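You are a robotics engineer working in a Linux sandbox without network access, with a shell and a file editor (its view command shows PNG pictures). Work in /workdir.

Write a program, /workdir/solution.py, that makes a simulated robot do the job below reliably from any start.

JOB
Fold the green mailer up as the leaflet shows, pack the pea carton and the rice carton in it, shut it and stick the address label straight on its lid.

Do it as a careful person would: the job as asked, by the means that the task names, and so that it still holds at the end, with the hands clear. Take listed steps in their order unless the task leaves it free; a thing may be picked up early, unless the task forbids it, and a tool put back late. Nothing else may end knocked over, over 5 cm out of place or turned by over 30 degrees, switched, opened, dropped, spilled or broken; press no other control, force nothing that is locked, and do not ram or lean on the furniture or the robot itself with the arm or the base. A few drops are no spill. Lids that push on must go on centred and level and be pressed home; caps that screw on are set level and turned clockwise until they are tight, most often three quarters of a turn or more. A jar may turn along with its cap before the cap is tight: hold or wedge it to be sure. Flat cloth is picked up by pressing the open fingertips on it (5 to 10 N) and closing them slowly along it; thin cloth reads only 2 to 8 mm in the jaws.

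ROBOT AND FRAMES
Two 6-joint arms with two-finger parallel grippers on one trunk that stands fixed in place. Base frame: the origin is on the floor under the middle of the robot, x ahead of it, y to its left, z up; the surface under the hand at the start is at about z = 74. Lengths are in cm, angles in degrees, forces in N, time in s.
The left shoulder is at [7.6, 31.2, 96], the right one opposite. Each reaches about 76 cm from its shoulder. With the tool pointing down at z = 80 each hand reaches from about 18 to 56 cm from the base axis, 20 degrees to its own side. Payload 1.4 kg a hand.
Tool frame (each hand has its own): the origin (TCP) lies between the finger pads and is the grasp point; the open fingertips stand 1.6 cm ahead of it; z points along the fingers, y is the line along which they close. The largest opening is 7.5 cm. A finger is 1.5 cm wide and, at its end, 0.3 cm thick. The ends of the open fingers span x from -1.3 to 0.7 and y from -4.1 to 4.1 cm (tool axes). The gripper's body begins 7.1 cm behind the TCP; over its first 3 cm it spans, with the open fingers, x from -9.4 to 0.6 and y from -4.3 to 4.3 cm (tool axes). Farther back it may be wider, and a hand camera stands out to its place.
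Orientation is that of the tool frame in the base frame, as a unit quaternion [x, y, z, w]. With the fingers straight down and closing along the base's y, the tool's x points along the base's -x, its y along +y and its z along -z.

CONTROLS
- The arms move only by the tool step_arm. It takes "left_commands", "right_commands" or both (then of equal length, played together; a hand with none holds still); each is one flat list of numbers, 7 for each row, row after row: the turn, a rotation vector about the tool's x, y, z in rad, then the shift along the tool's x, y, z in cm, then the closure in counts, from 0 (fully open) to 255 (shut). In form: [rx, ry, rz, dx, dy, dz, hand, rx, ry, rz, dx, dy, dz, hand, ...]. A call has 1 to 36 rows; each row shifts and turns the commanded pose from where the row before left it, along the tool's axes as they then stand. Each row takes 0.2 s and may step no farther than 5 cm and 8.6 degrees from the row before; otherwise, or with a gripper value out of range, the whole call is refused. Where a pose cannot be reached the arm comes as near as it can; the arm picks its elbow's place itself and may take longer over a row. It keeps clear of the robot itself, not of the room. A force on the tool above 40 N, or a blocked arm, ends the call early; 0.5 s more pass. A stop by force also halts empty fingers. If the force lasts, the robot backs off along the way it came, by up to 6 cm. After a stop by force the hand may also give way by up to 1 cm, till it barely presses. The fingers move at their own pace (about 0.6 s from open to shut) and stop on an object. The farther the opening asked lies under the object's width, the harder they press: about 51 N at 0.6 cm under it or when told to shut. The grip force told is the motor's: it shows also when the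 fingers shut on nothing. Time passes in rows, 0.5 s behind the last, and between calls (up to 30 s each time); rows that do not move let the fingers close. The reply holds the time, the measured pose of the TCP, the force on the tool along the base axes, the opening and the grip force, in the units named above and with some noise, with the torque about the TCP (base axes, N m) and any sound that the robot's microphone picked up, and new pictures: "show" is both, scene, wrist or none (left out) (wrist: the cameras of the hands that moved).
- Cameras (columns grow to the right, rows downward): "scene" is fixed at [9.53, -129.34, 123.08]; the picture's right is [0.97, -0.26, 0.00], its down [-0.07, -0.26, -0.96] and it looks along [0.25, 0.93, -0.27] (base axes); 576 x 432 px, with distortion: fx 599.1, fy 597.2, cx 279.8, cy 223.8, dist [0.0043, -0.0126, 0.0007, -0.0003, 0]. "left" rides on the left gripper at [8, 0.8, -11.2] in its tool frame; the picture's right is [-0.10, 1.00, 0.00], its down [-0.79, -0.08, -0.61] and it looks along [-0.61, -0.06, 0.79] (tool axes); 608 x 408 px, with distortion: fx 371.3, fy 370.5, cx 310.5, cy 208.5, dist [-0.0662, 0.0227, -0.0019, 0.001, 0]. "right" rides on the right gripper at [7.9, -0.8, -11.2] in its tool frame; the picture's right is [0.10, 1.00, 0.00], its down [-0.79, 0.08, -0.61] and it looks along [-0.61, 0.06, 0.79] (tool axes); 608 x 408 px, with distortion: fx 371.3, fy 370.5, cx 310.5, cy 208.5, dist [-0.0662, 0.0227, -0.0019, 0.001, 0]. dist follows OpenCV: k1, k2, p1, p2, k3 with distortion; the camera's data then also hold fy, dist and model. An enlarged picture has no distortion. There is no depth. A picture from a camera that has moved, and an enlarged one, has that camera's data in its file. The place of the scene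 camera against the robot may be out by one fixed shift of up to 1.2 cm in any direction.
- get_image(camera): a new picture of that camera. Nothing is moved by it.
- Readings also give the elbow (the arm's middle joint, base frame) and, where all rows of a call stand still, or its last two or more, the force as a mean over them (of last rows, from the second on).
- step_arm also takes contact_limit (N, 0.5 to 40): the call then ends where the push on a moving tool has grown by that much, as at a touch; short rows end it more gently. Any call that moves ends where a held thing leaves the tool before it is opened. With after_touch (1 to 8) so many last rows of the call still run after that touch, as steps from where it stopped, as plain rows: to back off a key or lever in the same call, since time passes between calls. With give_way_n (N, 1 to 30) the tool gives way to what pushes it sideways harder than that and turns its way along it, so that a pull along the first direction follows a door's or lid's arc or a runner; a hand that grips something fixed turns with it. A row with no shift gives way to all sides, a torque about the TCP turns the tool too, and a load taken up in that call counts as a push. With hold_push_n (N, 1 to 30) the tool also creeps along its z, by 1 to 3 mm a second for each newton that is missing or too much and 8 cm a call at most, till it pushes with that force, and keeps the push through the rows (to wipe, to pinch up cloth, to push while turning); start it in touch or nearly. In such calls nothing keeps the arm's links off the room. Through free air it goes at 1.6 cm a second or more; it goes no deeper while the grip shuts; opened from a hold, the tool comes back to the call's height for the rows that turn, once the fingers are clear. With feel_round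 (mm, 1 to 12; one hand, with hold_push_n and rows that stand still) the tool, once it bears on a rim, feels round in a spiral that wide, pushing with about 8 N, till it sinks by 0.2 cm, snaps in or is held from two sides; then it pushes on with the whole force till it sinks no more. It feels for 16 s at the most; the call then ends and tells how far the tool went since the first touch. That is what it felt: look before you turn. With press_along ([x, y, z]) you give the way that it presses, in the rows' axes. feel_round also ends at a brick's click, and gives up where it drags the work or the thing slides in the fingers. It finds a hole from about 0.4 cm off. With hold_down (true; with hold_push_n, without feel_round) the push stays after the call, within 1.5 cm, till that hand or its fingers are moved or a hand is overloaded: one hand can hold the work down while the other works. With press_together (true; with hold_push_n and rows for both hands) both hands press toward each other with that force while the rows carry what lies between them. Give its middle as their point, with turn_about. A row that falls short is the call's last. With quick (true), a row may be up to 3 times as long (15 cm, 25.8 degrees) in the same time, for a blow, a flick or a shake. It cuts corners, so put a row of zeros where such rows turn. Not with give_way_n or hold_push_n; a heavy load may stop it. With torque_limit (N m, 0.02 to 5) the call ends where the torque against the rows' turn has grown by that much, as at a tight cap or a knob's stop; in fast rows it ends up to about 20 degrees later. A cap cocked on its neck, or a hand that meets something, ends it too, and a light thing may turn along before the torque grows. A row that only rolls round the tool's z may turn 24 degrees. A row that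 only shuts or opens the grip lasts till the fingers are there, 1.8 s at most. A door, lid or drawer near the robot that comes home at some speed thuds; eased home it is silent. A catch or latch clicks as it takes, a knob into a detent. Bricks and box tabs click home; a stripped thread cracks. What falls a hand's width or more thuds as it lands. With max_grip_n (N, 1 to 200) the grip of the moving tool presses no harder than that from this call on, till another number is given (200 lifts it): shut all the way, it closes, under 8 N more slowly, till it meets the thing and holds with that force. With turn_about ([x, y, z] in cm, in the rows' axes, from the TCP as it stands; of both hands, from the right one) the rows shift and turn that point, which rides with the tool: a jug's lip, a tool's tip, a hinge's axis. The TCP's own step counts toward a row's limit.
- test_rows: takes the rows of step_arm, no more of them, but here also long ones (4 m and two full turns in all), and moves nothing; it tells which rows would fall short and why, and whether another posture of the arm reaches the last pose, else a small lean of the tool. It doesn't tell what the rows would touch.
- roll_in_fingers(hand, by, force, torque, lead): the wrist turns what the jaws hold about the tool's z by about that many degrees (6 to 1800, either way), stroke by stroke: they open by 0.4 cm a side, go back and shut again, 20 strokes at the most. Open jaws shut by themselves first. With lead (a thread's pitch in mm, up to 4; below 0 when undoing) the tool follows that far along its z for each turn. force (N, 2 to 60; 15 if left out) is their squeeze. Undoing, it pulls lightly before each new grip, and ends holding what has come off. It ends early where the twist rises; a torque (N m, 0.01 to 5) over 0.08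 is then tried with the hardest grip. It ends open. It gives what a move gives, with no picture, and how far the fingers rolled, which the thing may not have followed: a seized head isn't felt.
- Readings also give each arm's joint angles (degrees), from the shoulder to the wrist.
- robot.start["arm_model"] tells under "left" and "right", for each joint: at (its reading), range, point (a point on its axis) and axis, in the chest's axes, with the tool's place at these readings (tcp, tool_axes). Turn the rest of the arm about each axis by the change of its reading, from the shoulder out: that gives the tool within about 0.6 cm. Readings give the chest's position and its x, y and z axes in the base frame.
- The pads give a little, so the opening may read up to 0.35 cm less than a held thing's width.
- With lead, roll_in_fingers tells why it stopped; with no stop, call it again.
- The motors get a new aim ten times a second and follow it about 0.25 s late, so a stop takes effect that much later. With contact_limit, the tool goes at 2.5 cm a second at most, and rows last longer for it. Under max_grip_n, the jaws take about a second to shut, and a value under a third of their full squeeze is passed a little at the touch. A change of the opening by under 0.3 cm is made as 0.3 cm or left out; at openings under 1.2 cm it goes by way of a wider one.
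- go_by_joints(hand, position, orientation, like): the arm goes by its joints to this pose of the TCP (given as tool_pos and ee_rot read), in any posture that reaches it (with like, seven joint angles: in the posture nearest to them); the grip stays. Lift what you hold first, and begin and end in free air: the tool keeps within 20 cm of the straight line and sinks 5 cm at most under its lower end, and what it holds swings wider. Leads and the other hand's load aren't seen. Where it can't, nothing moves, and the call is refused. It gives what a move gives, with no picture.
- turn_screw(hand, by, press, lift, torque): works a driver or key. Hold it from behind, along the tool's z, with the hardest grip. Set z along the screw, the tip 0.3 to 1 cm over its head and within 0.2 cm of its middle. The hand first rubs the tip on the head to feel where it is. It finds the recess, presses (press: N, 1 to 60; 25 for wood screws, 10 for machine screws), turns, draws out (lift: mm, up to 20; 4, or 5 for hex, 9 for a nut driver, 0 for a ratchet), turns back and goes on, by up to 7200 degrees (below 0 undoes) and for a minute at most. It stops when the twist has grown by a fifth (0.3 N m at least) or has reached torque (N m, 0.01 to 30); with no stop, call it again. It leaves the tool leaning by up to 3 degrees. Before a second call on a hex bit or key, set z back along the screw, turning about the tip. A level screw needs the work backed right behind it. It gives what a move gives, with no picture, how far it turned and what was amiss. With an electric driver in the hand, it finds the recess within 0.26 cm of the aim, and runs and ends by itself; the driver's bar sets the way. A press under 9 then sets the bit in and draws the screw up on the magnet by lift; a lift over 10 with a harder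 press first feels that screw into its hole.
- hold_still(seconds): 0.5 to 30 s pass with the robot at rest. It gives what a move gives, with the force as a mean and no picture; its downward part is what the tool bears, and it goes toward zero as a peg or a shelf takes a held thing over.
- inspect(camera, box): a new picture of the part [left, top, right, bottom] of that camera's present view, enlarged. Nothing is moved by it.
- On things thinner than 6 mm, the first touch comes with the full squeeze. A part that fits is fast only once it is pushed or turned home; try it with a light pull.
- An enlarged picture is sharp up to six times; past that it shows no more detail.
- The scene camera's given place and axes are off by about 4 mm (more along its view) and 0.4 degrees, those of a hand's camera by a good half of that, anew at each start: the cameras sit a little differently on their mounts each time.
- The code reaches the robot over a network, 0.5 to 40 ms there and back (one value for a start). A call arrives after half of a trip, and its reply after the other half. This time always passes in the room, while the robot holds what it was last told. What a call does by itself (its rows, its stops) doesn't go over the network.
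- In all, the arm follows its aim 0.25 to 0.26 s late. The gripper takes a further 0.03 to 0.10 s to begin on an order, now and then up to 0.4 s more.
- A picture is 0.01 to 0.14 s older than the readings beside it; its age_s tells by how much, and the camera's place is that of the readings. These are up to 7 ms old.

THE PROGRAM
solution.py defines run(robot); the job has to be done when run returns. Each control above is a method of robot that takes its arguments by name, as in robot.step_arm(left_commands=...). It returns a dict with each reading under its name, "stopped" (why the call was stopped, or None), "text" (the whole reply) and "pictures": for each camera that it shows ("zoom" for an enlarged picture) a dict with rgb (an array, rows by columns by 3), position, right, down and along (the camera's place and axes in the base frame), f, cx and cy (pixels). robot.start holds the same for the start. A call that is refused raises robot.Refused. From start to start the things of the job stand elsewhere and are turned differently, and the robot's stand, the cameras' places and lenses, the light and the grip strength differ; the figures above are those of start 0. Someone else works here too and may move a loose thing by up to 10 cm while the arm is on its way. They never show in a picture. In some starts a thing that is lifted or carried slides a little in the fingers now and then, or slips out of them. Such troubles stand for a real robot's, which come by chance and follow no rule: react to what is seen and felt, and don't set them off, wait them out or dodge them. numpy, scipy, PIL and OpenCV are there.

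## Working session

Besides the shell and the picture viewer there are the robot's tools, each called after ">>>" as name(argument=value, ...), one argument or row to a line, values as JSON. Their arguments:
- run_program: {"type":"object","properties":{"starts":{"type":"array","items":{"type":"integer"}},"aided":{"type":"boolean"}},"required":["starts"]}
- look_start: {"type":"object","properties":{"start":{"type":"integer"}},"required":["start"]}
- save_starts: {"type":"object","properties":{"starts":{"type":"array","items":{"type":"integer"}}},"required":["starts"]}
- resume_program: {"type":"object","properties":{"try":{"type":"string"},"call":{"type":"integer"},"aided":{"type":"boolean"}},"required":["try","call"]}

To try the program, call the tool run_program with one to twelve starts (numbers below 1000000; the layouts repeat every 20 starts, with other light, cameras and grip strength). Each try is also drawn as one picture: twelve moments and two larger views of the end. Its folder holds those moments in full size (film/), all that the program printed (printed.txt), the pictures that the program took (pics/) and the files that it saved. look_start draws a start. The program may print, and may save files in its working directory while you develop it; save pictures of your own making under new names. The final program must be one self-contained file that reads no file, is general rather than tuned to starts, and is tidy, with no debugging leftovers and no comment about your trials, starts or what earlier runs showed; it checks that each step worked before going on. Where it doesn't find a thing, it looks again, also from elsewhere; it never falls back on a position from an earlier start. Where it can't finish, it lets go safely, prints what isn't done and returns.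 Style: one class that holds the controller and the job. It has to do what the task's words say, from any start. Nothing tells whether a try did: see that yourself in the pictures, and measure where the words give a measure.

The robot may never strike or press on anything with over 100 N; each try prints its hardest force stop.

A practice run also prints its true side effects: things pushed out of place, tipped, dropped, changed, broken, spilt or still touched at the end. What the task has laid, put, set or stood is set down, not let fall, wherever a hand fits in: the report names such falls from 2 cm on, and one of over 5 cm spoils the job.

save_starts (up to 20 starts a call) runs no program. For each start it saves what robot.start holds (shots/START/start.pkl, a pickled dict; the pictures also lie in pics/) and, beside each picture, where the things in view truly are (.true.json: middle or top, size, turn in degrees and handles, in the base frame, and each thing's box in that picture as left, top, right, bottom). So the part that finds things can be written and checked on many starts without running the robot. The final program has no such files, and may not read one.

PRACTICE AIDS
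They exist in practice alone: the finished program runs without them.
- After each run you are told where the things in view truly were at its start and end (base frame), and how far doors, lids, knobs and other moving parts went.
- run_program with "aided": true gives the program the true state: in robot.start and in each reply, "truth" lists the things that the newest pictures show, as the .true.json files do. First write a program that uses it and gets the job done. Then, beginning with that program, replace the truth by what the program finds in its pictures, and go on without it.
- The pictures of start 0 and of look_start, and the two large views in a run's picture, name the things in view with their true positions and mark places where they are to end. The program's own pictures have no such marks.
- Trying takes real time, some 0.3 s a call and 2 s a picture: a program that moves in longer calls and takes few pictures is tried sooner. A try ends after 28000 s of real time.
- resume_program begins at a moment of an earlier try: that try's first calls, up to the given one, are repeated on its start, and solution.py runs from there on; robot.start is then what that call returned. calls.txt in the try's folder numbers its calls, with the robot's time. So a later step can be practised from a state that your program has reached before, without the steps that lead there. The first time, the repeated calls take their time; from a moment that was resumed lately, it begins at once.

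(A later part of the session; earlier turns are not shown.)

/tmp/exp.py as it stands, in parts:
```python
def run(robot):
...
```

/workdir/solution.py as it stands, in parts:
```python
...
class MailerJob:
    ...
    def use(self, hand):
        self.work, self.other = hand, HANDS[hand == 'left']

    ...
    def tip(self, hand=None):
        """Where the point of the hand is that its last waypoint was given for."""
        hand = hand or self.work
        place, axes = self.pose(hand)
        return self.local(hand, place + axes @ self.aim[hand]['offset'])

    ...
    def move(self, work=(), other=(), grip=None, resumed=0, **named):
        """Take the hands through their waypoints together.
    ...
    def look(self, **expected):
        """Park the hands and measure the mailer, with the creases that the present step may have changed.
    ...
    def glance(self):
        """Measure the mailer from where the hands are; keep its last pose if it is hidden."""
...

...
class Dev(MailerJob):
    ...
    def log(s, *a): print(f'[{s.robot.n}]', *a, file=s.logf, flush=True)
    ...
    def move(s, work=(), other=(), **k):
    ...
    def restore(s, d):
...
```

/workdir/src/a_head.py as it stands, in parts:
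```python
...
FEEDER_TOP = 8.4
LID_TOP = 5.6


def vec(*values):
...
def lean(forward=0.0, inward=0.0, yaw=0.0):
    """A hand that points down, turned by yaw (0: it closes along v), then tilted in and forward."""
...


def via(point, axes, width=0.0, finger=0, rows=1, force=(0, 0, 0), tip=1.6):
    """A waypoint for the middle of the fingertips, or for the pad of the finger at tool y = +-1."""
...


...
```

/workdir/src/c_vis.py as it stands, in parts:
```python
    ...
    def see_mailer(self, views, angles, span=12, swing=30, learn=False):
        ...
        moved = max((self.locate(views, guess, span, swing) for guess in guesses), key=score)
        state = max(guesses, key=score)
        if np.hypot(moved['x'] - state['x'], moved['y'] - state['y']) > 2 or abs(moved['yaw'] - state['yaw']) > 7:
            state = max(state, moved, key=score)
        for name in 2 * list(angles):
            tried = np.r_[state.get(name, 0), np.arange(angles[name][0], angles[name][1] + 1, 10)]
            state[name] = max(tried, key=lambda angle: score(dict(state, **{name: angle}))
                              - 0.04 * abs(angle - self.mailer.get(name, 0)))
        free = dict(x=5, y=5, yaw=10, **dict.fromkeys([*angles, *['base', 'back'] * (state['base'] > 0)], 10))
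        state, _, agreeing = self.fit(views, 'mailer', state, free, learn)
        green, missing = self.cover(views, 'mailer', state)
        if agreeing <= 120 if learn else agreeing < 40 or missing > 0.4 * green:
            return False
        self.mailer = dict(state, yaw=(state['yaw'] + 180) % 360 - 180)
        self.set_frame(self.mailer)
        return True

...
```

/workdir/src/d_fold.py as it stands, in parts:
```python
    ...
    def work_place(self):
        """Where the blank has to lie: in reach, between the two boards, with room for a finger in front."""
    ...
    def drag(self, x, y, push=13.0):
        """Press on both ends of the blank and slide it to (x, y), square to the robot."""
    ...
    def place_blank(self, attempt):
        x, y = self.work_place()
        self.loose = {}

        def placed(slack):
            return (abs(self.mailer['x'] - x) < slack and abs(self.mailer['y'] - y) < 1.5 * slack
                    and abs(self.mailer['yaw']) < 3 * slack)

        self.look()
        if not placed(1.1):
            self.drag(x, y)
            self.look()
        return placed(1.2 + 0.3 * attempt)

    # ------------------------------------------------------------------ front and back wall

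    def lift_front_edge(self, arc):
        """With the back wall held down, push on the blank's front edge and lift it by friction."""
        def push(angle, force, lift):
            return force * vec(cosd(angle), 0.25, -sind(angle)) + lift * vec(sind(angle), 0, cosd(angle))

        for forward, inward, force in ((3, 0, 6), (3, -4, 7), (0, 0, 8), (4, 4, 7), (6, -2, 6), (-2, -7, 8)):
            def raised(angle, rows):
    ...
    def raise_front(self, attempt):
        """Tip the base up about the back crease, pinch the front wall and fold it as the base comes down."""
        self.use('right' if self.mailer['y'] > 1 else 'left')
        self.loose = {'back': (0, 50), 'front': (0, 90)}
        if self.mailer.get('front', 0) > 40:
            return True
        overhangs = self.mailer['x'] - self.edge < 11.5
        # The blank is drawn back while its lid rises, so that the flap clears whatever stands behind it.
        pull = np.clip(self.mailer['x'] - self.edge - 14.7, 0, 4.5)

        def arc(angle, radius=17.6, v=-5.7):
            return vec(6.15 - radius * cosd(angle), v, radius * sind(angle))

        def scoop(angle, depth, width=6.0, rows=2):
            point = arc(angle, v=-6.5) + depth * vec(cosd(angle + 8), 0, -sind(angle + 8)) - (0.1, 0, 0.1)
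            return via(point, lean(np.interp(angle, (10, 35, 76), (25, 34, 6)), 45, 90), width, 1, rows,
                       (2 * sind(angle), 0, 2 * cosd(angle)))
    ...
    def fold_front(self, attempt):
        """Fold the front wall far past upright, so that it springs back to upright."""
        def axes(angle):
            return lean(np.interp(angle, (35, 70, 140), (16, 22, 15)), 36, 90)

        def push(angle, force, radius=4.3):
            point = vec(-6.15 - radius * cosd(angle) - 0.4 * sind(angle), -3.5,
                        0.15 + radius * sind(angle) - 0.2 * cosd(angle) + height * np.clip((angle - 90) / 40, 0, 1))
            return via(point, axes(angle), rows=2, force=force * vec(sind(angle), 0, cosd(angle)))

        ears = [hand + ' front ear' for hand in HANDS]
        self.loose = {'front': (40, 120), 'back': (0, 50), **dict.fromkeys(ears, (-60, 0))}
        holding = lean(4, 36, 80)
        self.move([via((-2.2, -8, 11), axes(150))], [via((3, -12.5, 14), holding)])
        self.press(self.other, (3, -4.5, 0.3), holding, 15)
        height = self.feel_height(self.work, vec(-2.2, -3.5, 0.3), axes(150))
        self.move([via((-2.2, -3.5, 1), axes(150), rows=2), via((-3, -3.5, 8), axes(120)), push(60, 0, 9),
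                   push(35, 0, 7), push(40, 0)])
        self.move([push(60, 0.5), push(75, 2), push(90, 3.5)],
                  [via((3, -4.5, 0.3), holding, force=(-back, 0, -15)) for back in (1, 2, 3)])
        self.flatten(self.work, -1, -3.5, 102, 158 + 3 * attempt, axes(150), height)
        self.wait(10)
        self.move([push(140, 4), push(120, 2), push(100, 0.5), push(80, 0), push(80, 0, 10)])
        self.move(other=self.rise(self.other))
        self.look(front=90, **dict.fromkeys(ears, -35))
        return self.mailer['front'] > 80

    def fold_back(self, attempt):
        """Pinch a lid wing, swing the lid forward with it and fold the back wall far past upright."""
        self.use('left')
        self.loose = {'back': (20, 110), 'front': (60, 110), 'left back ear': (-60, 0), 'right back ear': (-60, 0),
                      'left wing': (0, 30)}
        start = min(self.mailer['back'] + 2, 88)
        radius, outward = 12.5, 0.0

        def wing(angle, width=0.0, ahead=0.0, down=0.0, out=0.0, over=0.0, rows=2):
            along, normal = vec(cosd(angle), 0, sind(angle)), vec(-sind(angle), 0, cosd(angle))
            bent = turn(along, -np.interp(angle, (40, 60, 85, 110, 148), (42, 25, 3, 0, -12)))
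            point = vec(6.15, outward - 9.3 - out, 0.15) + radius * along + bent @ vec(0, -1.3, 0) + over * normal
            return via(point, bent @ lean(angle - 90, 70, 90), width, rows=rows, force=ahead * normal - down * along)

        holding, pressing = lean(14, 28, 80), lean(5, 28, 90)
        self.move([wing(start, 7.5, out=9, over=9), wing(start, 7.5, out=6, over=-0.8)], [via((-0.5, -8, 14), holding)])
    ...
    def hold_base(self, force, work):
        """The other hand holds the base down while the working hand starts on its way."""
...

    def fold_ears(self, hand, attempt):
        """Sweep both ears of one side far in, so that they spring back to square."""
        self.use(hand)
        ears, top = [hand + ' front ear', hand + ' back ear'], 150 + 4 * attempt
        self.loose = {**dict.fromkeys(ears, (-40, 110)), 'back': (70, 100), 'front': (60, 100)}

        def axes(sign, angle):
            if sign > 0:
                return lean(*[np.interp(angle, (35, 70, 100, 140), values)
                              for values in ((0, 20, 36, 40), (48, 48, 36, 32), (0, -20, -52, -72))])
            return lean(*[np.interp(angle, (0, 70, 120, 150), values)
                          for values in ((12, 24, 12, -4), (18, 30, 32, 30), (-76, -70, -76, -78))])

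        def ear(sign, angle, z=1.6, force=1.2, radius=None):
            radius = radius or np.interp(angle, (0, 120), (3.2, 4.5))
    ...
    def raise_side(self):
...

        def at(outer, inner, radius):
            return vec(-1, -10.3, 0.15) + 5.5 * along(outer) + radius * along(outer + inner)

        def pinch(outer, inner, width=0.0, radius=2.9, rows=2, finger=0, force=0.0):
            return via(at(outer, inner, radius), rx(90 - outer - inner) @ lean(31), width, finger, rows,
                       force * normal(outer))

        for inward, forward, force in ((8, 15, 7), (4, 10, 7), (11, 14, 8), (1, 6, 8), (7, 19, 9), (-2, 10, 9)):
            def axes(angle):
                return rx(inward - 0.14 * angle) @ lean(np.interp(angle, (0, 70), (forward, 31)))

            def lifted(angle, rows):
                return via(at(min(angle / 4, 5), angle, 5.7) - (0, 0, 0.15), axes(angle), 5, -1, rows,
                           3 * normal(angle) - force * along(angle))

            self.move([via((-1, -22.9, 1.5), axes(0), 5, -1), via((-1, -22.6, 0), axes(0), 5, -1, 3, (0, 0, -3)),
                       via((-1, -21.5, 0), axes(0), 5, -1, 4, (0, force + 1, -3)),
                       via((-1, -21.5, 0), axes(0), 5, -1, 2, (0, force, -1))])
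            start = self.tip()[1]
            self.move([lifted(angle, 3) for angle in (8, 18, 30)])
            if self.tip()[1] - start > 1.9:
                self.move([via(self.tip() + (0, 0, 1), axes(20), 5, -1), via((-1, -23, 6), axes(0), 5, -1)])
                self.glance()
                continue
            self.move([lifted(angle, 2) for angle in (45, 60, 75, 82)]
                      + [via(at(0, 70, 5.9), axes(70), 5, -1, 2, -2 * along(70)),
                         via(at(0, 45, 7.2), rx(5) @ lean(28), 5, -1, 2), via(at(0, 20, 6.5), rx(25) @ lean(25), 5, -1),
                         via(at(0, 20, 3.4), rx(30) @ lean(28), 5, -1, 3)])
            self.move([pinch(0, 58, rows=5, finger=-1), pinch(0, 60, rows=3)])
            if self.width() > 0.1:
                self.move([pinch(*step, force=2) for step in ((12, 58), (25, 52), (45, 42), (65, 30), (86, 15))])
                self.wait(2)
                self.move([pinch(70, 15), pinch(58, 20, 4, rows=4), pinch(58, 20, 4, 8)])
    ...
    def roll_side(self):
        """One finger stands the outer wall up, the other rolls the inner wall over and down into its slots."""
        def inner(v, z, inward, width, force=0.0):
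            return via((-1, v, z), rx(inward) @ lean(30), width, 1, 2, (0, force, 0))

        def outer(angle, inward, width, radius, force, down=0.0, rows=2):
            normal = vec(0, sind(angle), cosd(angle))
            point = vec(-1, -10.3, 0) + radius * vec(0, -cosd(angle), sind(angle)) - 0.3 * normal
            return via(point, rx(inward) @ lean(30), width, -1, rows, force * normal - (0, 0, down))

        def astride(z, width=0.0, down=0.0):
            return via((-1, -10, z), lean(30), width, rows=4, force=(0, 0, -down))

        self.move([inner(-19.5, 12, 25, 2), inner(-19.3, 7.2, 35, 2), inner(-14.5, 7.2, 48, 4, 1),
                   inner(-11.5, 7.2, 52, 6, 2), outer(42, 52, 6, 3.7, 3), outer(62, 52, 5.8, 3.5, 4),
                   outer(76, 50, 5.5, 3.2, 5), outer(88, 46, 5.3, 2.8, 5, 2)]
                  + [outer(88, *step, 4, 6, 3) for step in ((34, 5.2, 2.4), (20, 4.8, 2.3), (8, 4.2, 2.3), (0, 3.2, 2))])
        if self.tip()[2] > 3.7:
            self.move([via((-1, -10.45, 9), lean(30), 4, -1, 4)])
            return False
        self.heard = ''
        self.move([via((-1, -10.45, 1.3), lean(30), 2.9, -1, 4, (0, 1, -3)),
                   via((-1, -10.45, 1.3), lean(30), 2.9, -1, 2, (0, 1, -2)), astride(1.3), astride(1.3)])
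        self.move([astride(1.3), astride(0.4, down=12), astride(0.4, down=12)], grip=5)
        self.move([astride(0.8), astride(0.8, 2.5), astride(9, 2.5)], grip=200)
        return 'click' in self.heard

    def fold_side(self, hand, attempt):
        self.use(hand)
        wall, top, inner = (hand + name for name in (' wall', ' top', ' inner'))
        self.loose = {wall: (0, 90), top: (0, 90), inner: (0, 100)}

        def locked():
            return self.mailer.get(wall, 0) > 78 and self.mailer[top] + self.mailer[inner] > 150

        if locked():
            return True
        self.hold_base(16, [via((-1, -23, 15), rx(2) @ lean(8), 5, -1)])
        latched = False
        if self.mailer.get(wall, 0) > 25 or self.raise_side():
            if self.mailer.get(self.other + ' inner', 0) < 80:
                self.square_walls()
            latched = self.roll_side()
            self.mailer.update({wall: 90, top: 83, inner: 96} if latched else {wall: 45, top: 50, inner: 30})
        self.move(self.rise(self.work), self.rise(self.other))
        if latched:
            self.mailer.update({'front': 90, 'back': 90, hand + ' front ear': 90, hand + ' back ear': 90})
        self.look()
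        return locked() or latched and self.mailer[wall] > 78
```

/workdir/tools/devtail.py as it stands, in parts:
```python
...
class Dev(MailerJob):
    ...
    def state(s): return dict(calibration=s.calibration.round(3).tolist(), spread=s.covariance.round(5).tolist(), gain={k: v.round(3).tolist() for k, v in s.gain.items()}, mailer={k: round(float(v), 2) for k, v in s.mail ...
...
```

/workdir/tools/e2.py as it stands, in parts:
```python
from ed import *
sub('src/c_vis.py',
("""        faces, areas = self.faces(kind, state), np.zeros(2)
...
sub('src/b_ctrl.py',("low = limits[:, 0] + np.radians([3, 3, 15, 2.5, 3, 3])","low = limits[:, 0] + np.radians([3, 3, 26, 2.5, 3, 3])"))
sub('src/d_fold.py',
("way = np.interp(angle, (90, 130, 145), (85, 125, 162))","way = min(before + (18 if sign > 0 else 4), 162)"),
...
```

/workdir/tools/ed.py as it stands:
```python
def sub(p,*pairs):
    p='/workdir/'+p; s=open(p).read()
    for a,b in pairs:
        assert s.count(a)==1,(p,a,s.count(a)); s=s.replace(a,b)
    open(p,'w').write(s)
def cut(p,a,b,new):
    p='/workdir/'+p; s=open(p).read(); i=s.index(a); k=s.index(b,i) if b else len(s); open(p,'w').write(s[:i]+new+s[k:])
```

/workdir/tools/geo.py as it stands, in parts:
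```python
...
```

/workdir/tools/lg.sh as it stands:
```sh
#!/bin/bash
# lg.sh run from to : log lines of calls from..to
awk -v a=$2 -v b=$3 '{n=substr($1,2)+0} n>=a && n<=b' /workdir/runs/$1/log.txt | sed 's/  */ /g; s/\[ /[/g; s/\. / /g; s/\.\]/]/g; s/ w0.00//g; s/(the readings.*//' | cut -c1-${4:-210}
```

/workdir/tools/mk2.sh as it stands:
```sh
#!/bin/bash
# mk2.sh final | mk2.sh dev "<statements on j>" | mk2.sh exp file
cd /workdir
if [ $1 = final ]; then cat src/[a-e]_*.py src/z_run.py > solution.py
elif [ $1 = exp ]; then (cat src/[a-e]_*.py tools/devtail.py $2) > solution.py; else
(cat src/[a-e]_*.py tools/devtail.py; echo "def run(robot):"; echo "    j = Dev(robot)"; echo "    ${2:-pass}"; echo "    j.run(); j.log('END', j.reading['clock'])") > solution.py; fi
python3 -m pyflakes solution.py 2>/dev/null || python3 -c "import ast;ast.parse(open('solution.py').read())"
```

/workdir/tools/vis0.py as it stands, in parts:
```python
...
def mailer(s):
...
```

```bash
cd /workdir/tools; cat > e3.py <<'E'
from ed import *
sub('src/d_fold.py',
("""        return placed(1.2 + 0.3 * attempt)
""","""        return placed(1.2 + 0.3 * attempt)

    def keep_placed(self):
        \"\"\"Slide the blank back where it has strayed far. Its sides must still lie flat.\"\"\"
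        x, y = self.work_place()
        if (not x - 2.5 < self.mailer['x'] < max(x, 41) + 2.2 or abs(self.mailer['y'] - y) > 4
                or abs(self.mailer['yaw']) > 7):
            self.drag(x, y)
            self.look()
"""),
("""        self.use('right' if self.mailer['y'] > 1 else 'left')
        self.loose = {'back': (0, 50), 'front': (0, 90)}
        if self.mailer.get('front', 0) > 40:
            return True
""","""        self.loose = {'back': (0, 50), 'front': (0, 90)}
        if self.mailer.get('front', 0) > 40:
            return True
        self.keep_placed()
        self.use('right' if self.mailer['y'] > 1 else 'left')
"""),
("""        holding = lean(4, 36, 80)
""","""        self.keep_placed()
        holding = lean(4, 36, 80)
"""),
("""        start = min(self.mailer['back'] + 2, 88)
        radius, outward = 12.5, 0.0
""","""        self.keep_placed()
        start = min(self.mailer['back'] + 2, 88)
        radius, outward, inward = 12.5, 0.0, np.interp(self.mailer['x'], (40, 43), (70, 80))
"""),
("lean(angle - 90, 70, 90)","lean(angle - 90, inward, 90)"),
("""'back': (70, 100), 'front': (60, 100)}
""","""'back': (70, 100), 'front': (60, 100)}
        self.keep_placed()
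"""),
("""        for inward, forward, force in ((8, 15, 7), (4, 10, 7), (11, 14, 8), (1, 6, 8), (7, 19, 9), (-2, 10, 9)):
""","""        creased = False
        for inward, forward, force in ((8, 15, 7), (4, 10, 7), (11, 14, 8), (1, 6, 8), (7, 19, 9), (-2, 10, 9)):
"""),
("""            if self.tip()[1] - start > 1.9:
                self.move([via(self.tip() + (0, 0, 1), axes(20), 5, -1), via((-1, -23, 6), axes(0), 5, -1)])
                self.glance()
                continue
""","""            if not creased:
                # A first, short lift leaves the edge off the table, where the next one meets it with the whole pad.
                creased = self.tip()[1] - start < 1.9
                self.move([lifted(30, 5)] * creased + [via(self.tip() + (0, -creased, 1), axes(20), 5, -1, 2),
                                                       via((-1, -23.5, 5), axes(0), 5, -1)])
                if not creased:
                    self.glance()
                continue
"""),
("""        self.hold_base(16, [via""","""        if self.mailer.get(wall, 0) < 25 and self.mailer.get(self.other + ' wall', 0) < 25:
            self.keep_placed()
        self.hold_base(16, [via"""),
)
cut('src/d_fold.py',"        self.heard = ''\n","    def fold_side","""        self.heard = ''
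        self.move([via((-1, -10.45, 1.8), lean(30), 2.9, -1, 4, (0, 1, -3)),
                   via((-1, -10.45, 1.8), lean(30), 2.9, -1, 2, (0, 1, -2))])
        for grip, push in LATCH:
            self.move([astride(1.8), astride(1.8)])
            self.move([astride(1.8), astride(0.4, down=push), astride(0.4, down=push)], grip=grip)
            self.move([astride(0.8), astride(0.8, 1.7), astride(1.8, 1.7)], grip=200)
            if 'click' in self.heard:
                break
        self.move([astride(1.8, 2.5), astride(9, 2.5)])
        return 'click' in self.heard

""")
sub('src/a_head.py',("LID_TOP = 5.6\n","LID_TOP = 5.6\nLATCH = ((7, 20), (10, 25), (4, 16))\n"))
E
python3 e3.py; cat > /workdir/tools/st.py <<'E'
import pickle,sys
d=pickle.load(open(f'/workdir/runs/{sys.argv[1]}/state{sys.argv[2]}.pkl','rb')); print(d['n'],file=sys.stderr); print('STATE =',repr(d['state']))
E
cat > rs.sh <<'E'
#!/bin/bash
# rs.sh RUN k_attempt LAST "<statements on j>" [extra file]
cd /workdir; (python3 tools/st.py $1 $2; [ -n "$5" ] && cat $5; echo "def run(robot):"; echo "    j = Dev(robot); j.restore(STATE); j.survey = lambda: None; j.FIRST = ${2%_*}; j.LAST = $3; j.TRIES = 1"; echo "    ${4:-pass}"; echo "    j.run(); j.log('END', j.reading['clock'])") > /tmp/exp.py; tools/mk2.sh exp /tmp/exp.py
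E
chmod +x rs.sh; ./rs.sh 072_start114 6_0 6 "j.keep_placed=lambda:None; j.SNAP={'roll_side'}"; grep -c np.float /workdir/solution.py; tail -5 /workdir/solution.py | cut -c1-200
```

```text
6
STATE = {'calibration': [0.385, -0.36, 0.086, 1.428, 2.143, 2.436, 0.055, 0.111, 0.045, -0.086, -0.025, -0.048, -0.032, 0.025, -0.02, -0.145, -0.041, 0.297, 0.906, 0.676, -4.478, -0.075, -0.07, -0.144
def run(robot):
    j = Dev(robot); j.restore(STATE); j.survey = lambda: None; j.FIRST = 6; j.LAST = 6; j.TRIES = 1
    j.keep_placed=lambda:None; j.SNAP={'roll_side'}
    j.run(); j.log('END', j.reading['clock'])168
```

>>> resume_program(
  try="072_start114",
  call=168,
  aided=true,
)

```text
start 114: the program crashed; ended at 365 s after 9 calls; force stops 0; side effects: parcel is still touched; parcel right inner is still touched; picture: runs/073_start114/film.png
truly, at the start (base frame, cm): green mailer middle [36.1, 15.1, 74.1], turned -122.0 degrees; pea carton middle [40.0, 56.7, 76.3], turned 157.0 degrees; green mailer inside top [36.4, 14.9, 74.3], turned -122.0 degrees; rice carton middle [35.1, 46.8, 76.3], turned 150.0 degrees; address label middle [31.7, -35.3, 82.4], turned -71.0 degrees; label feeder middle [35.2, -34.1, 78.6], turned -71.0 degrees; parcel label board middle [39.8, -32.5, 75.9], turned -71.0 degrees; green mailer left front ear middle [35.4, 30.5, 74.1], turned to -0.0 degrees (shut 90.0, open 0.0); green mailer front wall middle [28.6, 19.8, 74.1], turned to 0.0 degrees (shut 90.0, open 0.0); green mailer left outer wall middle [42.9, 26.2, 74.1], turned to 0.0 degrees (shut 90.0, open 0.0); green mailer left wall top middle [44.5, 28.7, 74.1], turned to 0.0 degrees (shut 90.0, open 0.0); green mailer left inner wall middle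 [46.1, 31.2, 74.1], turned to 0.0 degrees (shut 90.0, open 0.0); green mailer right front ear middle [22.0, 9.0, 74.1], turned to -0.0 degrees (shut 90.0, open 0.0); parcel goods board middle [37.5, 51.7, 75.9], turned 154.0 degrees; green mailer left back ear middle [50.1, 21.3, 74.1], turned to 0.0 degrees (shut 90.0, open 0.0); green mailer right outer wall middle [29.2, 4.1, 74.1], turned to 0.0 degrees (shut 90.0, open 0.0)
truly, at the end (base frame, cm): green mailer middle [40.4, 4.6, 74.1], turned -79.0 degrees; pea carton middle [40.0, 56.7, 76.3], turned 157.0 degrees; green mailer inside top [40.8, 4.7, 74.3], turned -79.0 degrees; rice carton middle [35.1, 46.8, 76.3], turned 150.0 degrees; address label middle [31.7, -35.3, 82.4], turned -71.0 degrees; green mailer right inner wall middle [43.8, -13.6, 76.2], turned to 11.4 degrees (shut 90.0, open 0.0); green mailer right wall top middle [43.3, -11.0, 74.8], turned to 12.0 degrees (shut 90.0, open 0.0); green mailer left front ear middle [35.2, 13.9, 76.7], turned to 89.1 degrees (shut 90.0, open 0.0); green mailer left back ear middle [42.4, 15.2, 77.1], turned to 88.3 degrees (shut 90.0, open 0.0); green mailer right outer wall middle [42.8, -8.1, 74.4], turned to 5.8 degrees (shut 90.0, open 0.0); green mailer front wall middle [34.3, 3.5, 76.8], turned to 89.3 degrees (shut 90.0, open 0.0); green mailer left outer wall middle [38.0, 17.4, 74.2], turned to 0.4 degrees (shut 90.0, open 0.0); green mailer right front ear middle [38.9, -5.9, 76.7], turned to 88.2 degrees (shut 90.0, open 0.0); green mailer back wall middle [46.9, 5.8, 76.8], turned to 80.3 degrees (shut 90.0, open 0.0); green mailer right back ear middle [46.1, -4.7, 77.1], turned to 85.0 degrees (shut 90.0, open 0.0); green mailer left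 wall top middle [37.5, 20.3, 74.2], turned to -0.1 degrees (shut 90.0, open 0.0)
truly, parts that move: green mailer left front ear turns from 90 (shut) to 0 (open) degrees: -0 at the start, -72.1 to 150.5 on the way, 89.1 at the end; green mailer front wall turns from 90 (shut) to 0 (open) degrees: 0 at the start, 0 to 158.8 on the way, 89.3 at the end; green mailer left outer wall turns from 90 (shut) to 0 (open) degrees: 0 at the start, 0 to 0.7 on the way, 0.4 at the end; green mailer left wall top turns from 90 (shut) to 0 (open) degrees: 0 at the start, -0.2 to 0 on the way, -0.1 at the end; green mailer left inner wall turns from 90 (shut) to 0 (open) degrees: 0 at the start, 0 to 0.3 on the way, 0.1 at the end; green mailer right front ear turns from 90 (shut) to 0 (open) degrees: -0 at the start, -72.1 to 149 on the way, 88.2 at the end; green mailer left back ear turns from 90 (shut) to 0 (open) degrees: 0 at the start, -31 to 149.2 on the way, 88.3 at the end; green mailer right outer wall turns from 90 (shut) to 0 (open) degrees: 0 at the start, 0 to 5.8 on the way, 5.8 at the end
Traceback (most recent call last):
  File "solution.py", line 1662, in run
    j.run(); j.log('END', j.reading['clock'])
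    ~~~~~^^
  File "solution.py", line 1554, in run
    if not any(self.succeeds(step, arguments, attempt) for attempt in range(tries)):
           ~~~^^^^^^^^^^^^^^^^^^^^^^^^^^^^^^^^^^^^^^^^^^^^^^^^^^^^^^^^^^^^^^^^^^^^^
  File "solution.py", line 1554, in <genexpr>
    if not any(self.succeeds(step, arguments, attempt) for attempt in range(tries)):
               ~~~~~~~~~~~~~^^^^^^^^^^^^^^^^^^^^^^^^^^
  File "solution.py", line 1650, in succeeds
    try: ok = step(*arguments, attempt)
              ~~~~^^^^^^^^^^^^^^^^^^^^^
  File "solution.py", line 1226, in fold_side
    if self.mailer.get(wall, 0) > 25 or self.raise_side():
                                        ~~~~~~~~~~~~~~~^^
  File "solution.py", line 1148, in raise_side
    self.move([lifted(30, 5)] * creased + [via(self.tip() + (0, -creased, 1), axes(20), 5, -1, 2),
              ~~~~~~~~~~~~~~~~^~~~~~~~~
TypeError: can't multiply sequence by non-int of type 'numpy.bool'
```

```bash
cd /workdir/tools; python3 - <<'E'
from ed import *
sub('src/d_fold.py',("creased = self.tip()[1] - start < 1.9","creased = bool(self.tip()[1] - start < 1.9)"))
sub('src/c_vis.py',("['base', 'back'] * (state['base'] > 0)]","['base', 'back'] * bool(state['base'])]"))
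E
grep -n "\] \* (\|) \* (.* [<>=]" ../src/*.py | cut -c1-150; cat dry2.py; ./rs.sh 072_start114 6_0 6 "j.keep_placed=lambda:None; j.SNAP={'roll_side'}"
```

```text
../src/c_vis.py:176:        normals = along[:, ::-1] * (-1, 1) / (np.linalg.norm(along, axis=1, keepdims=True) + 1e-9)
"""dry2.py layout [first last]: offline run of src/ with a kinematic robot and crude pictures"""
import sys,pickle,glob,types,os,time; sys.path.insert(0,'/workdir/tools')
import numpy as np, cv2
from body import *
from geo import truth,XE
from scipy.spatial import cKDTree
from blank import clouds
m=types.ModuleType('sol'); exec(''.join(open(f).read() for f in sorted(glob.glob('/workdir/src/[a-e]_*.py')))+open('/workdir/tools/devtail.py').read(),m.__dict__)
OLD={'front':'fw','back':'bw','lid':'lid','flap':'tf',**{f'{s} {a}':s[0]+b for s in ('left','right') for a,b in (('front ear','fe'),('back ear','be'),('wall','ow'),('top','wt'),('inner','iw'),('wing','lw'))}}
class Dry:
    class Refused(Exception): pass
    def __init__(s,k):
        s.start=pickle.load(open(f'/workdir/shots/{k}/start.pkl','rb')); s.start.pop('truth',0); T=truth(k); s.xe=XE[k]; s.worst={}; s.t=0
        f=lambda t,d:dict(x=t['centre'][0],y=t['centre'][1],z=t['centre'][2]-74,yaw=t['yaw']+d)
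        s.box=dict(f(T['green mailer'],90),z=0.15); s.th={'pea':f(T['pea carton'],0),'rice':f(T['rice carton'],0),'label':f(T['address label'],90)}; l=s.th['label']; l['x']-=1.55*m.cosd(l['yaw']); l['y']-=1.55*m.sind(l['yaw'])
        s.A={h:Arm(s.start,h) for h in ('left','right')}; s.q={h:a.q0 for h,a in s.A.items()}; s.w={h:7.5 for h in s.A}; s.held=None
        s.c={h:(np.array(s.start[h+'_tool_pos']),Rot.from_quat(s.start[h+'_ee_rot']).as_matrix()) for h in s.A}; s.c0=dict(s.c); s.real=dict(s.c); s.rq=dict(s.q)
        s.fing={h:cv2.morphologyEx((s.start['pictures'][h]['rgb'].astype(int)@[1,0,-1]<22).astype('u1')&(s.start['pictures'][h]['rgb'].astype(int)@[-1,1,0]<9)&(s.start['pictures'][h]['rgb'].max(-1)<115)&(np.arange(408)[:,None]>150),cv2.MORPH_OPEN,np.ones((5,5),'u1'))>0 for h in s.A}
    def reply(s):
        r=dict(s.start,text='heard: click',stopped=None,clock=s.t)
        for h in s.A:
            c=s.real[h]; r[h+'_tool_pos']=c[0]; r[h+'_ee_rot']=Rot.from_matrix(c[1]).as_quat(); r[h+'_width']=5.4 if s.held and s.held[0]!='label' and h=='left' else max(s.w[h],0.26); r[h+'_joint angles']=np.insert(np.degrees(s.rq[h]),2,0)
        return r
    def render(s,p,h=None):
        j=s.job; K=np.array([[p['f'],0,p['cx']],[0,p['f'],p['cy']],[0,0,1]]); H,W=p['rgb'].shape[:2]; v=dict(lens=K,place=np.array(p['position']),pivot=np.array(p['position']),axes=np.array([p['right'],p['down'],p['along']]).T,light=np.zeros((H,W)))
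        im=np.zeros((H,W,3),'u1')+np.array([150,140,125],'u1'); im[j.silhouette(v,[(np.eye(3),np.array([x,y,74]),m.face(m.rectangle(0,10,0,10))) for x in s.xe+np.arange(0,70,10) for y in range(-70,70,10) if ([x,y,74]-v['place'])@v['axes'][:,2]>12])>0]=(160,128,95)
        b=s.box if j.stepname=='survey' or j.stepname=='place_blank' and j.mailer['x']!=j.work_place()[0] and not getattr(s,'dragged',0) else j.mailer
        if b is j.mailer: s.dragged=1; s.box.update(getattr(s,'pos',None) or {k:b[k] for k in ('x','y','yaw')}); s.pos={k:s.box[k] for k in ('x','y','yaw')}
        im[j.silhouette(v,j.faces('mailer',dict(b,**getattr(s,'pos',{}))))>0]=(79,117,89)
        for k,c in (('pea',(205,195,170)),('rice',(200,165,60)),('label',(230,230,230))): im[j.silhouette(v,j.faces(k,s.th[k]))>0]=c
        if h and s.w[h]>7: im[s.fing[h]]=60
        return dict({k:x for k,x in p.items() if k not in('dist','fy')},rgb=im)
    def get_image(s,camera):
        p=dict(s.start['pictures'][camera])
        if camera!='scene':
            (p0,R0),(p1,R1)=s.c0[camera],s.real[camera]; Q=R1@R0.T; p.update(position=p1+Q@(p['position']-p0),**{k:Q@p[k] for k in ('right','down','along')})
        return dict(pictures={camera:s.render(p,camera if camera!='scene' else None)})
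    def inspect(s,camera,box):
        p=dict(s.start['pictures']['scene']); k=576/(box[2]-box[0]); p.update(f=p['f']*k,cx=(p['cx']-box[0])*k,cy=(p['cy']-box[1])*k); return dict(pictures={'zoom':s.render(p)})
    def hold_still(s,seconds): s.t+=seconds; return s.reply()
    def go_by_joints(s,hand,position,orientation,like): s.c[hand]=(np.array(position),Rot.from_quat(orientation).as_matrix()); s.t+=1; return s.reply()
    def note(s,key,v,lim,txt):
        if v<lim and v<s.worst.get(key,(1e9,))[0]: s.worst[key]=(v,txt)
    def step_arm(s,left_commands=None,right_commands=None,**k):
        rows={h:np.reshape(v,(-1,7)) for h,v in (('left',left_commands),('right',right_commands)) if v}; n=len(next(iter(rows.values()))); s.t+=0.2*n+0.5; j=s.job
        for i in range(n):
            for h,v in rows.items():
                assert np.linalg.norm(v[i,3:6])<=5 and np.linalg.norm(v[i,:3])<=0.15 and 0<=v[i,6]<=255
                p,R=s.c[h]; s.c[h]=(p+R@v[i,3:6],R@Rot.from_rotvec(v[i,:3]).as_matrix()); s.w[h]=7.5*(1-v[i,6]/255); q=s.q[h]
                s.q[h],e,mm=s.A[h].ik(*s.c[h],q); s.note(h+' ik',-e,-0.15,f'r{i}'); s.note(h+' joint',mm.min(),1.2,f'j{mm.argmin()+1} r{i}'); d=np.degrees(abs(s.q[h]-q)); s.note(h+' speed',-d.max(),-17,f'j{d.argmax()+1} r{i}')
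            if i%2 and i<n-1: continue
            S={h:spheres(s.A[h],s.q[h],s.w[h],h) for h in s.A}
            g=gap(*[{k:v for k,v in S[h].items() if k in('wrist','m5','m4','fore')} for h in S]); s.note('arms',g[0],3,g[1]+f' r{i}')
            for h in rows: g=boxgap(S[h],np.array([5,0,82.5]),np.eye(3),np.array([12,45,2.5]),('upper','fore')); s.note(h+' platform',g[0],1.2,g[1]+f' r{i}')
        for h in rows: s.rq[h]=j.joints[h]-j.zeros(h); s.real[h]=j.forward(h,s.rq[h])[:2]
        if s.held and s.w[s.held[1]]>0.5: s.held=None
        for k,t in s.th.items():
            h='right' if k=='label' else 'left'; p,R=s.real[h]; o=np.array([t['x'],t['y'],74+t['z']]); Q=m.rz(t['yaw'])@m.ry(t.get('pitch',0))@m.rx(t.get('roll',0))
            if s.held and s.held[0]==k:
                o=p+R@s.held[2]; t['yaw'],t['pitch'],t['roll']=Rot.from_matrix(R@s.held[3]).as_euler('ZYX',degrees=True); t.update(x=o[0],y=o[1],z=o[2]-74)
            elif not s.held and h in rows and s.w[h]<0.1 and np.linalg.norm(p-o)<3.5 and j.stepname in('pack '+k[0],'stick_label'*(k=='label')): s.held=(k,h,R.T@(o-p),R.T@Q)
        return s.reply()
class Job(m.Dev):
    k=0
    def command(s,hand,goal):
        r=super().command(hand,goal); d=s.robot.r; d.gw[hand]=goal['width']; s.k+=1; p,R=s.forward(hand,s.joints[hand])[:2]
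        d.note(hand+' short',-np.linalg.norm(p+s.shift(hand)-goal['place']),-0.5,'cm'); d.note(hand+' turn',-np.degrees(np.linalg.norm(m.rotvec(R@goal['axes'].T))),-3,'deg')
        if s.k%3==0:
            S={h:spheres(d.A[h],s.joints[h],d.gw[h],h) for h in d.A}; g=gap(*S.values()); d.note('touch',g[0],1.5,g[1])
            ang={OLD[k]:v for k,v in s.mailer.items() if k in OLD}; key=str({k:round(v) for k,v in ang.items()})
            if key!=getattr(s,'key',0): s.key=key; Cl=clouds(ang); s.names=sum([[n]*len(v) for n,v in Cl.items()],[]); s.tree=cKDTree(np.vstack(list(Cl.values())))
            for part,sp in S[hand].items():
                if part=='finger' and not s.free: continue
                dd,i=s.tree.query((sp[:,:3]-[s.mailer['x'],s.mailer['y'],74])@m.rz(s.mailer['yaw'])); dd=dd-sp[:,3]-0.15; jj=dd.argmin()
                if s.free or CLOUD: d.note(hand[0].upper()+':'+s.names[i[jj]],dd[jj],0.7,part)
                d.note(hand[0].upper()+':table',(sp[:,2]-sp[:,3]).min()-74,0.7,part)
                l=d.th['label']; g=boxgap({part:sp},np.array([l['x'],l['y'],78.6])+m.rz(l['yaw'])@[5.25,0,0],m.rz(l['yaw']),np.array([6,6,3.8]))
                if l['z']>8 and not d.held: d.note('feeder',g[0],0.7,part)
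        return r
    free=False
    def move(s,*a,**k):
        import traceback; fr=traceback.extract_stack(limit=4); s.free=any(f.name in('park','survey','look_down_at') for f in fr[-3:]); d=s.robot.r
        super().move(*a,**k)
        if d.worst: print(f' {s.stepname}/{fr[-2].name}:{fr[-2].lineno}','; '.join(f'{k} {v:.1f} {t}' for k,(v,t) in d.worst.items()))
        d.worst={}
CLOUD=os.environ.get('CLOUD')
os.makedirs(f'/tmp/dry{sys.argv[1]}',exist_ok=True); os.chdir(f'/tmp/dry{sys.argv[1]}')
d=Dry(int(sys.argv[1])); d.gw=dict(d.w); j=Job(d); d.job=j
for c in ('left','right','scene'): d.start['pictures'][c]=d.get_image(c)['pictures'][c]
if len(sys.argv)>2: j.LAST=int(sys.argv[2])
j.run(); print('t',round(d.t),'at',j.mailer['x'].round(1),j.mailer['y'].round(1))168
```

>>> resume_program(
  try="072_start114",
  call=168,
  aided=true,
)

```text
start 114: the program ran to its end; ended at 449 s after 51 calls; force stops 0; side effects: none; picture: runs/074_start114/film.png
truly, at the start (base frame, cm): green mailer middle [36.1, 15.1, 74.1], turned -122.0 degrees; pea carton middle [40.0, 56.7, 76.3], turned 157.0 degrees; green mailer inside top [36.4, 14.9, 74.3], turned -122.0 degrees; rice carton middle [35.1, 46.8, 76.3], turned 150.0 degrees; address label middle [31.7, -35.3, 82.4], turned -71.0 degrees; label feeder middle [35.2, -34.1, 78.6], turned -71.0 degrees; parcel label board middle [39.8, -32.5, 75.9], turned -71.0 degrees; green mailer left front ear middle [35.4, 30.5, 74.1], turned to -0.0 degrees (shut 90.0, open 0.0); green mailer front wall middle [28.6, 19.8, 74.1], turned to 0.0 degrees (shut 90.0, open 0.0); green mailer left outer wall middle [42.9, 26.2, 74.1], turned to 0.0 degrees (shut 90.0, open 0.0); green mailer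 left wall top middle [44.5, 28.7, 74.1], turned to 0.0 degrees (shut 90.0, open 0.0); green mailer left inner wall middle [46.1, 31.2, 74.1], turned to 0.0 degrees (shut 90.0, open 0.0); green mailer right front ear middle [22.0, 9.0, 74.1], turned to -0.0 degrees (shut 90.0, open 0.0); parcel goods board middle [37.5, 51.7, 75.9], turned 154.0 degrees; green mailer left back ear middle [50.1, 21.3, 74.1], turned to 0.0 degrees (shut 90.0, open 0.0); green mailer right outer wall middle [29.2, 4.1, 74.1], turned to 0.0 degrees (shut 90.0, open 0.0)
truly, at the end (base frame, cm): green mailer middle [40.6, 4.5, 74.1], turned -79.0 degrees; pea carton middle [40.0, 56.7, 76.3], turned 157.0 degrees; green mailer inside top [41.0, 4.6, 74.3], turned -79.0 degrees; rice carton middle [35.1, 46.8, 76.3], turned 150.0 degrees; address label middle [31.7, -35.3, 82.4], turned -71.0 degrees; green mailer left lid wing middle [45.1, 16.7, 85.6], turned to 2.5 degrees (shut 90.0, open 0.0); green mailer right lid wing middle [49.4, -5.1, 85.6], turned to 1.4 degrees (shut 90.0, open 0.0); green mailer right wall top middle [43.2, -8.8, 78.7], turned to 52.3 degrees (shut 90.0, open 0.0); green mailer right inner wall middle [42.7, -6.2, 79.5], turned to 64.8 degrees (shut 90.0, open 0.0); green mailer right outer wall middle [42.9, -7.3, 76.2], turned to 51.7 degrees (shut 90.0, open 0.0); green mailer right front ear middle [39.2, -6.0, 76.6], turned to 88.3 degrees (shut 90.0, open 0.0); green mailer left front ear middle [35.4, 13.7, 76.6], turned to 89.0 degrees (shut 90.0, open 0.0); green mailer left inner wall middle [37.0, 23.1, 74.2], turned to 0.0 degrees (shut 90.0, open 0.0); green mailer left wall top middle [37.6, 20.2, 74.2], turned to -0.2 degrees (shut 90.0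, open 0.0); green mailer left back ear middle [42.2, 15.1, 76.8], turned to 88.2 degrees (shut 90.0, open 0.0); green mailer right back ear middle [46.1, -4.8, 76.8], turned to 85.2 degrees (shut 90.0, open 0.0)
truly, parts that move: green mailer left front ear turns from 90 (shut) to 0 (open) degrees: -0 at the start, -0 to 89.2 on the way, 89 at the end; green mailer front wall turns from 90 (shut) to 0 (open) degrees: 0 at the start, 0 to 92.2 on the way, 91.3 at the end; green mailer left outer wall turns from 90 (shut) to 0 (open) degrees: 0 at the start, 0 to 0.7 on the way, 0.7 at the end; green mailer left wall top turns from 90 (shut) to 0 (open) degrees: 0 at the start, -0.2 to 0 on the way, -0.2 at the end; green mailer left inner wall turns from 90 (shut) to 0 (open) degrees: 0 at the start, 0 to 0.1 on the way, 0 at the end; green mailer right front ear turns from 90 (shut) to 0 (open) degrees: -0 at the start, -0 to 90 on the way, 88.3 at the end; green mailer left back ear turns from 90 (shut) to 0 (open) degrees: 0 at the start, 0 to 88.4 on the way, 88.2 at the end; green mailer right outer wall turns from 90 (shut) to 0 (open) degrees: 0 at the start, 0 to 90.5 on the way, 51.7 at the end
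FAILED fold_side r 0 49
Not finished: the right side is not locked (the step failed each time); the steps after that are not done.
```

```bash
cd /workdir/tools; ./lg.sh 074_start114 3 50 200
```

```text
[4] STEP 6 fold_side r 0 t 351.3 real 3
[5] hold_base L[-0.3 -7.9 14 ] d[0.2 0.1 -0 ] F[-3 -2 0] a0 R[-0.8 -23.1 15.1] d[0.2 -0.1 0.1] F[-3 0 0] w4.99 a1
[6] hold_base.press L[-0.4 -4.2 2.2] d[0.1 -0 -0.1] F[0 0 3] a0
[7] hold_base.press L[-0.8 -4.6 0.2] d[-0.3 -0.4 -0.1] F[0 -1 21] a1
[8] raise_side R[-1.2 -20.7 0.3] d[-0.2 0.8 0.3] F[-2 -5 0] w5.03 a1
[9] raise_side R[-1.2 -20 3.7] d[-0.2 0.5 -0 ] F[4 -7 -1] w5.07 a1
[10] raise_side R[-0.7 -23.5 5.3] d[0.3 -0 0.3] F[-5 0 2] w4.99 a1
[11] raise_side R[-1.2 -20.7 0.3] d[-0.2 0.8 0.3] F[-5 -6 1] w5.03 a2
[12] raise_side R[-1.1 -19.9 3.7] d[-0.1 0.5 -0.1] F[6 -6 -1] w5.07 a1
[13] raise_side R[-1 -19 1.2] d[-0 0 -0.1] F[0 -1 2] w4.99 a0
[14] raise_side R[-1.4 -16.9 2.6] d[-0.4 0.3 -0.1] F[3 0 -2] w0.20 a2
[15] raise_side R[-1.5 -10.5 8.2] d[-0.5 -0.4 -0.3] F[-5 -7 -1] w0.20 a2
[17] raise_side R[-0.9 -14.8 12.6] d[0.1 0.1 -0 ] F[-1 2 -4] w4.02 a0
[20] square_walls R[0 -22 14.8] d[0 -0 -0.2] F[4 -1 0] w4.99 a0
[21] roll_side R[-1 -9.9 1.8] d[-0 0.8 -0.2] F[-1 -4 6] w3.16 a1
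[22] SNAP roll_side fw=91 bw=88 lbe=88 lfe=89 lG=3? rbe=90 rfe=90 rw=90 rt=99 ri=52 | 40.5 4.5 11
[23] roll_side R[-0.9 -10.3 1.9] d[0.1 0.2 0.1] F[1 0 0] w2.81 a1
[24] SNAP roll_side fw=91 bw=88 lbe=88 lfe=89 lG=3? rbe=90 rfe=90 rw=90 rt=99 ri=56 | 40.5 4.5 11
[25] roll_side R[-0.8 -9.9 2 ] d[0.2 0.1 0.2] F[3 2 -1] w0.86 a0
[26] SNAP roll_side fw=91 bw=86 lbe=88 lfe=89 lG=3? rbe=90 rfe=90 rw=90 rt=69 ri=111 | 40.6 4.5 11
[27] roll_side R[-1.2 -9.8 1.4] d[-0.2 0.2 1 ] F[-6 -2 26] w0.86 a1
[28] SNAP roll_side fw=91 bw=86 lbe=88 lfe=89 lG=3? rbe=90 rfe=90 rw=90 rt=70 ri=111 | 40.6 4.5 11
[29] roll_side R[-0.6 -10 1.8] d[0.4 0 -0 ] F[0 1 -3] w1.68 a1
[30] SNAP roll_side fw=91 bw=86 lbe=88 lfe=89 lG=3? rbe=90 rfe=90 rw=90 rt=70 ri=107 | 40.6 4.5 11
[31] roll_side R[-0.6 -9.9 1.8] d[0.4 0.1 0 ] F[2 1 0] w0.86 a1
[32] SNAP roll_side fw=91 bw=86 lbe=88 lfe=89 lG=3? rbe=90 rfe=90 rw=90 rt=70 ri=110 | 40.6 4.5 11
[33] roll_side R[-0.9 -9.8 1.3] d[0.1 0.2 0.9] F[-4 -1 24] w0.86 a1
[34] SNAP roll_side fw=91 bw=86 lbe=88 lfe=89 lG=3? rbe=90 rfe=90 rw=90 rt=70 ri=110 | 40.6 4.5 11
[35] roll_side R[-0.8 -10.1 1.6] d[0.2 -0.1 -0.2] F[-2 0 -4] w1.68 a0
[36] SNAP roll_side fw=91 bw=86 lbe=88 lfe=89 lG=3? rbe=90 rfe=90 rw=90 rt=70 ri=109 | 40.6 4.5 11
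[37] roll_side R[-0.8 -9.9 1.7] d[0.2 0.1 -0.1] F[1 1 1] w0.86 a0
[38] SNAP roll_side fw=91 bw=86 lbe=88 lfe=89 lG=3? rbe=90 rfe=90 rw=90 rt=71 ri=110 | 40.6 4.5 11
[39] roll_side R[-1.2 -9.8 1.1] d[-0.2 0.2 0.7] F[-3 -1 25] w0.86 a1
[40] SNAP roll_side fw=91 bw=86 lbe=88 lfe=89 lG=3? rbe=90 rfe=90 rw=90 rt=71 ri=109 | 40.6 4.5 11
[41] roll_side R[-0.6 -10 1.9] d[0.4 0 0.1] F[1 1 -2] w1.72 a1
[42] SNAP roll_side fw=91 bw=86 lbe=88 lfe=89 lG=3? rbe=90 rfe=90 rw=90 rt=69 ri=109 | 40.6 4.5 11
[43] roll_side R[-0.9 -10.2 8.9] d[0.1 -0.2 -0.1] F[0 0 -2] w2.61 a0
[44] SNAP roll_side fw=91 bw=86 lbe=88 lfe=89 lG=3? rbe=90 rfe=90 rw=90 rt=69 ri=109 | 40.6 4.5 11
[45] fold_side L[-0.6 -4.5 12.6] d[0.1 0.1 0 ] F[0 0 -2] a0 R[-0.8 -10.4 12.6] d[0.1 -0.2 0 ] F[1 1 -1] w2.61 a0
[46] park.both L[-2.8 -18.9 19.1] d[0.2 0.1 0.1] F[0 0 -2] w7.45 a0 R[-2.8 -19 19.2] d[0.2 0 0.2] F[-1 1 -2] w7.49 a1
[49] LOOK True err 0.26 0.20 0.1 rw=47 rt=70 ri=27 b=0 || true fw=91? bw=86? lbe=88 lfe=89 rbe=85 rfe=88 rw=52 rt=52 ri=65 | 40.6 4.5 11
[49] FAILED fold_side r fw=91? bw=86? lbe=88 lfe=89 rbe=85 rfe=88 rw=52 rt=52 ri=65 | 40.6 4.5 11
[50] retreat L[-2.5 -19.3 24.7] d[0.1 0 0.1] F[2 2 -1] w7.45 a0 R[-4.6 -19.3 24.5] d[0 -0.1 -0.1] F[-1 1 -2] w7.49 a0
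```

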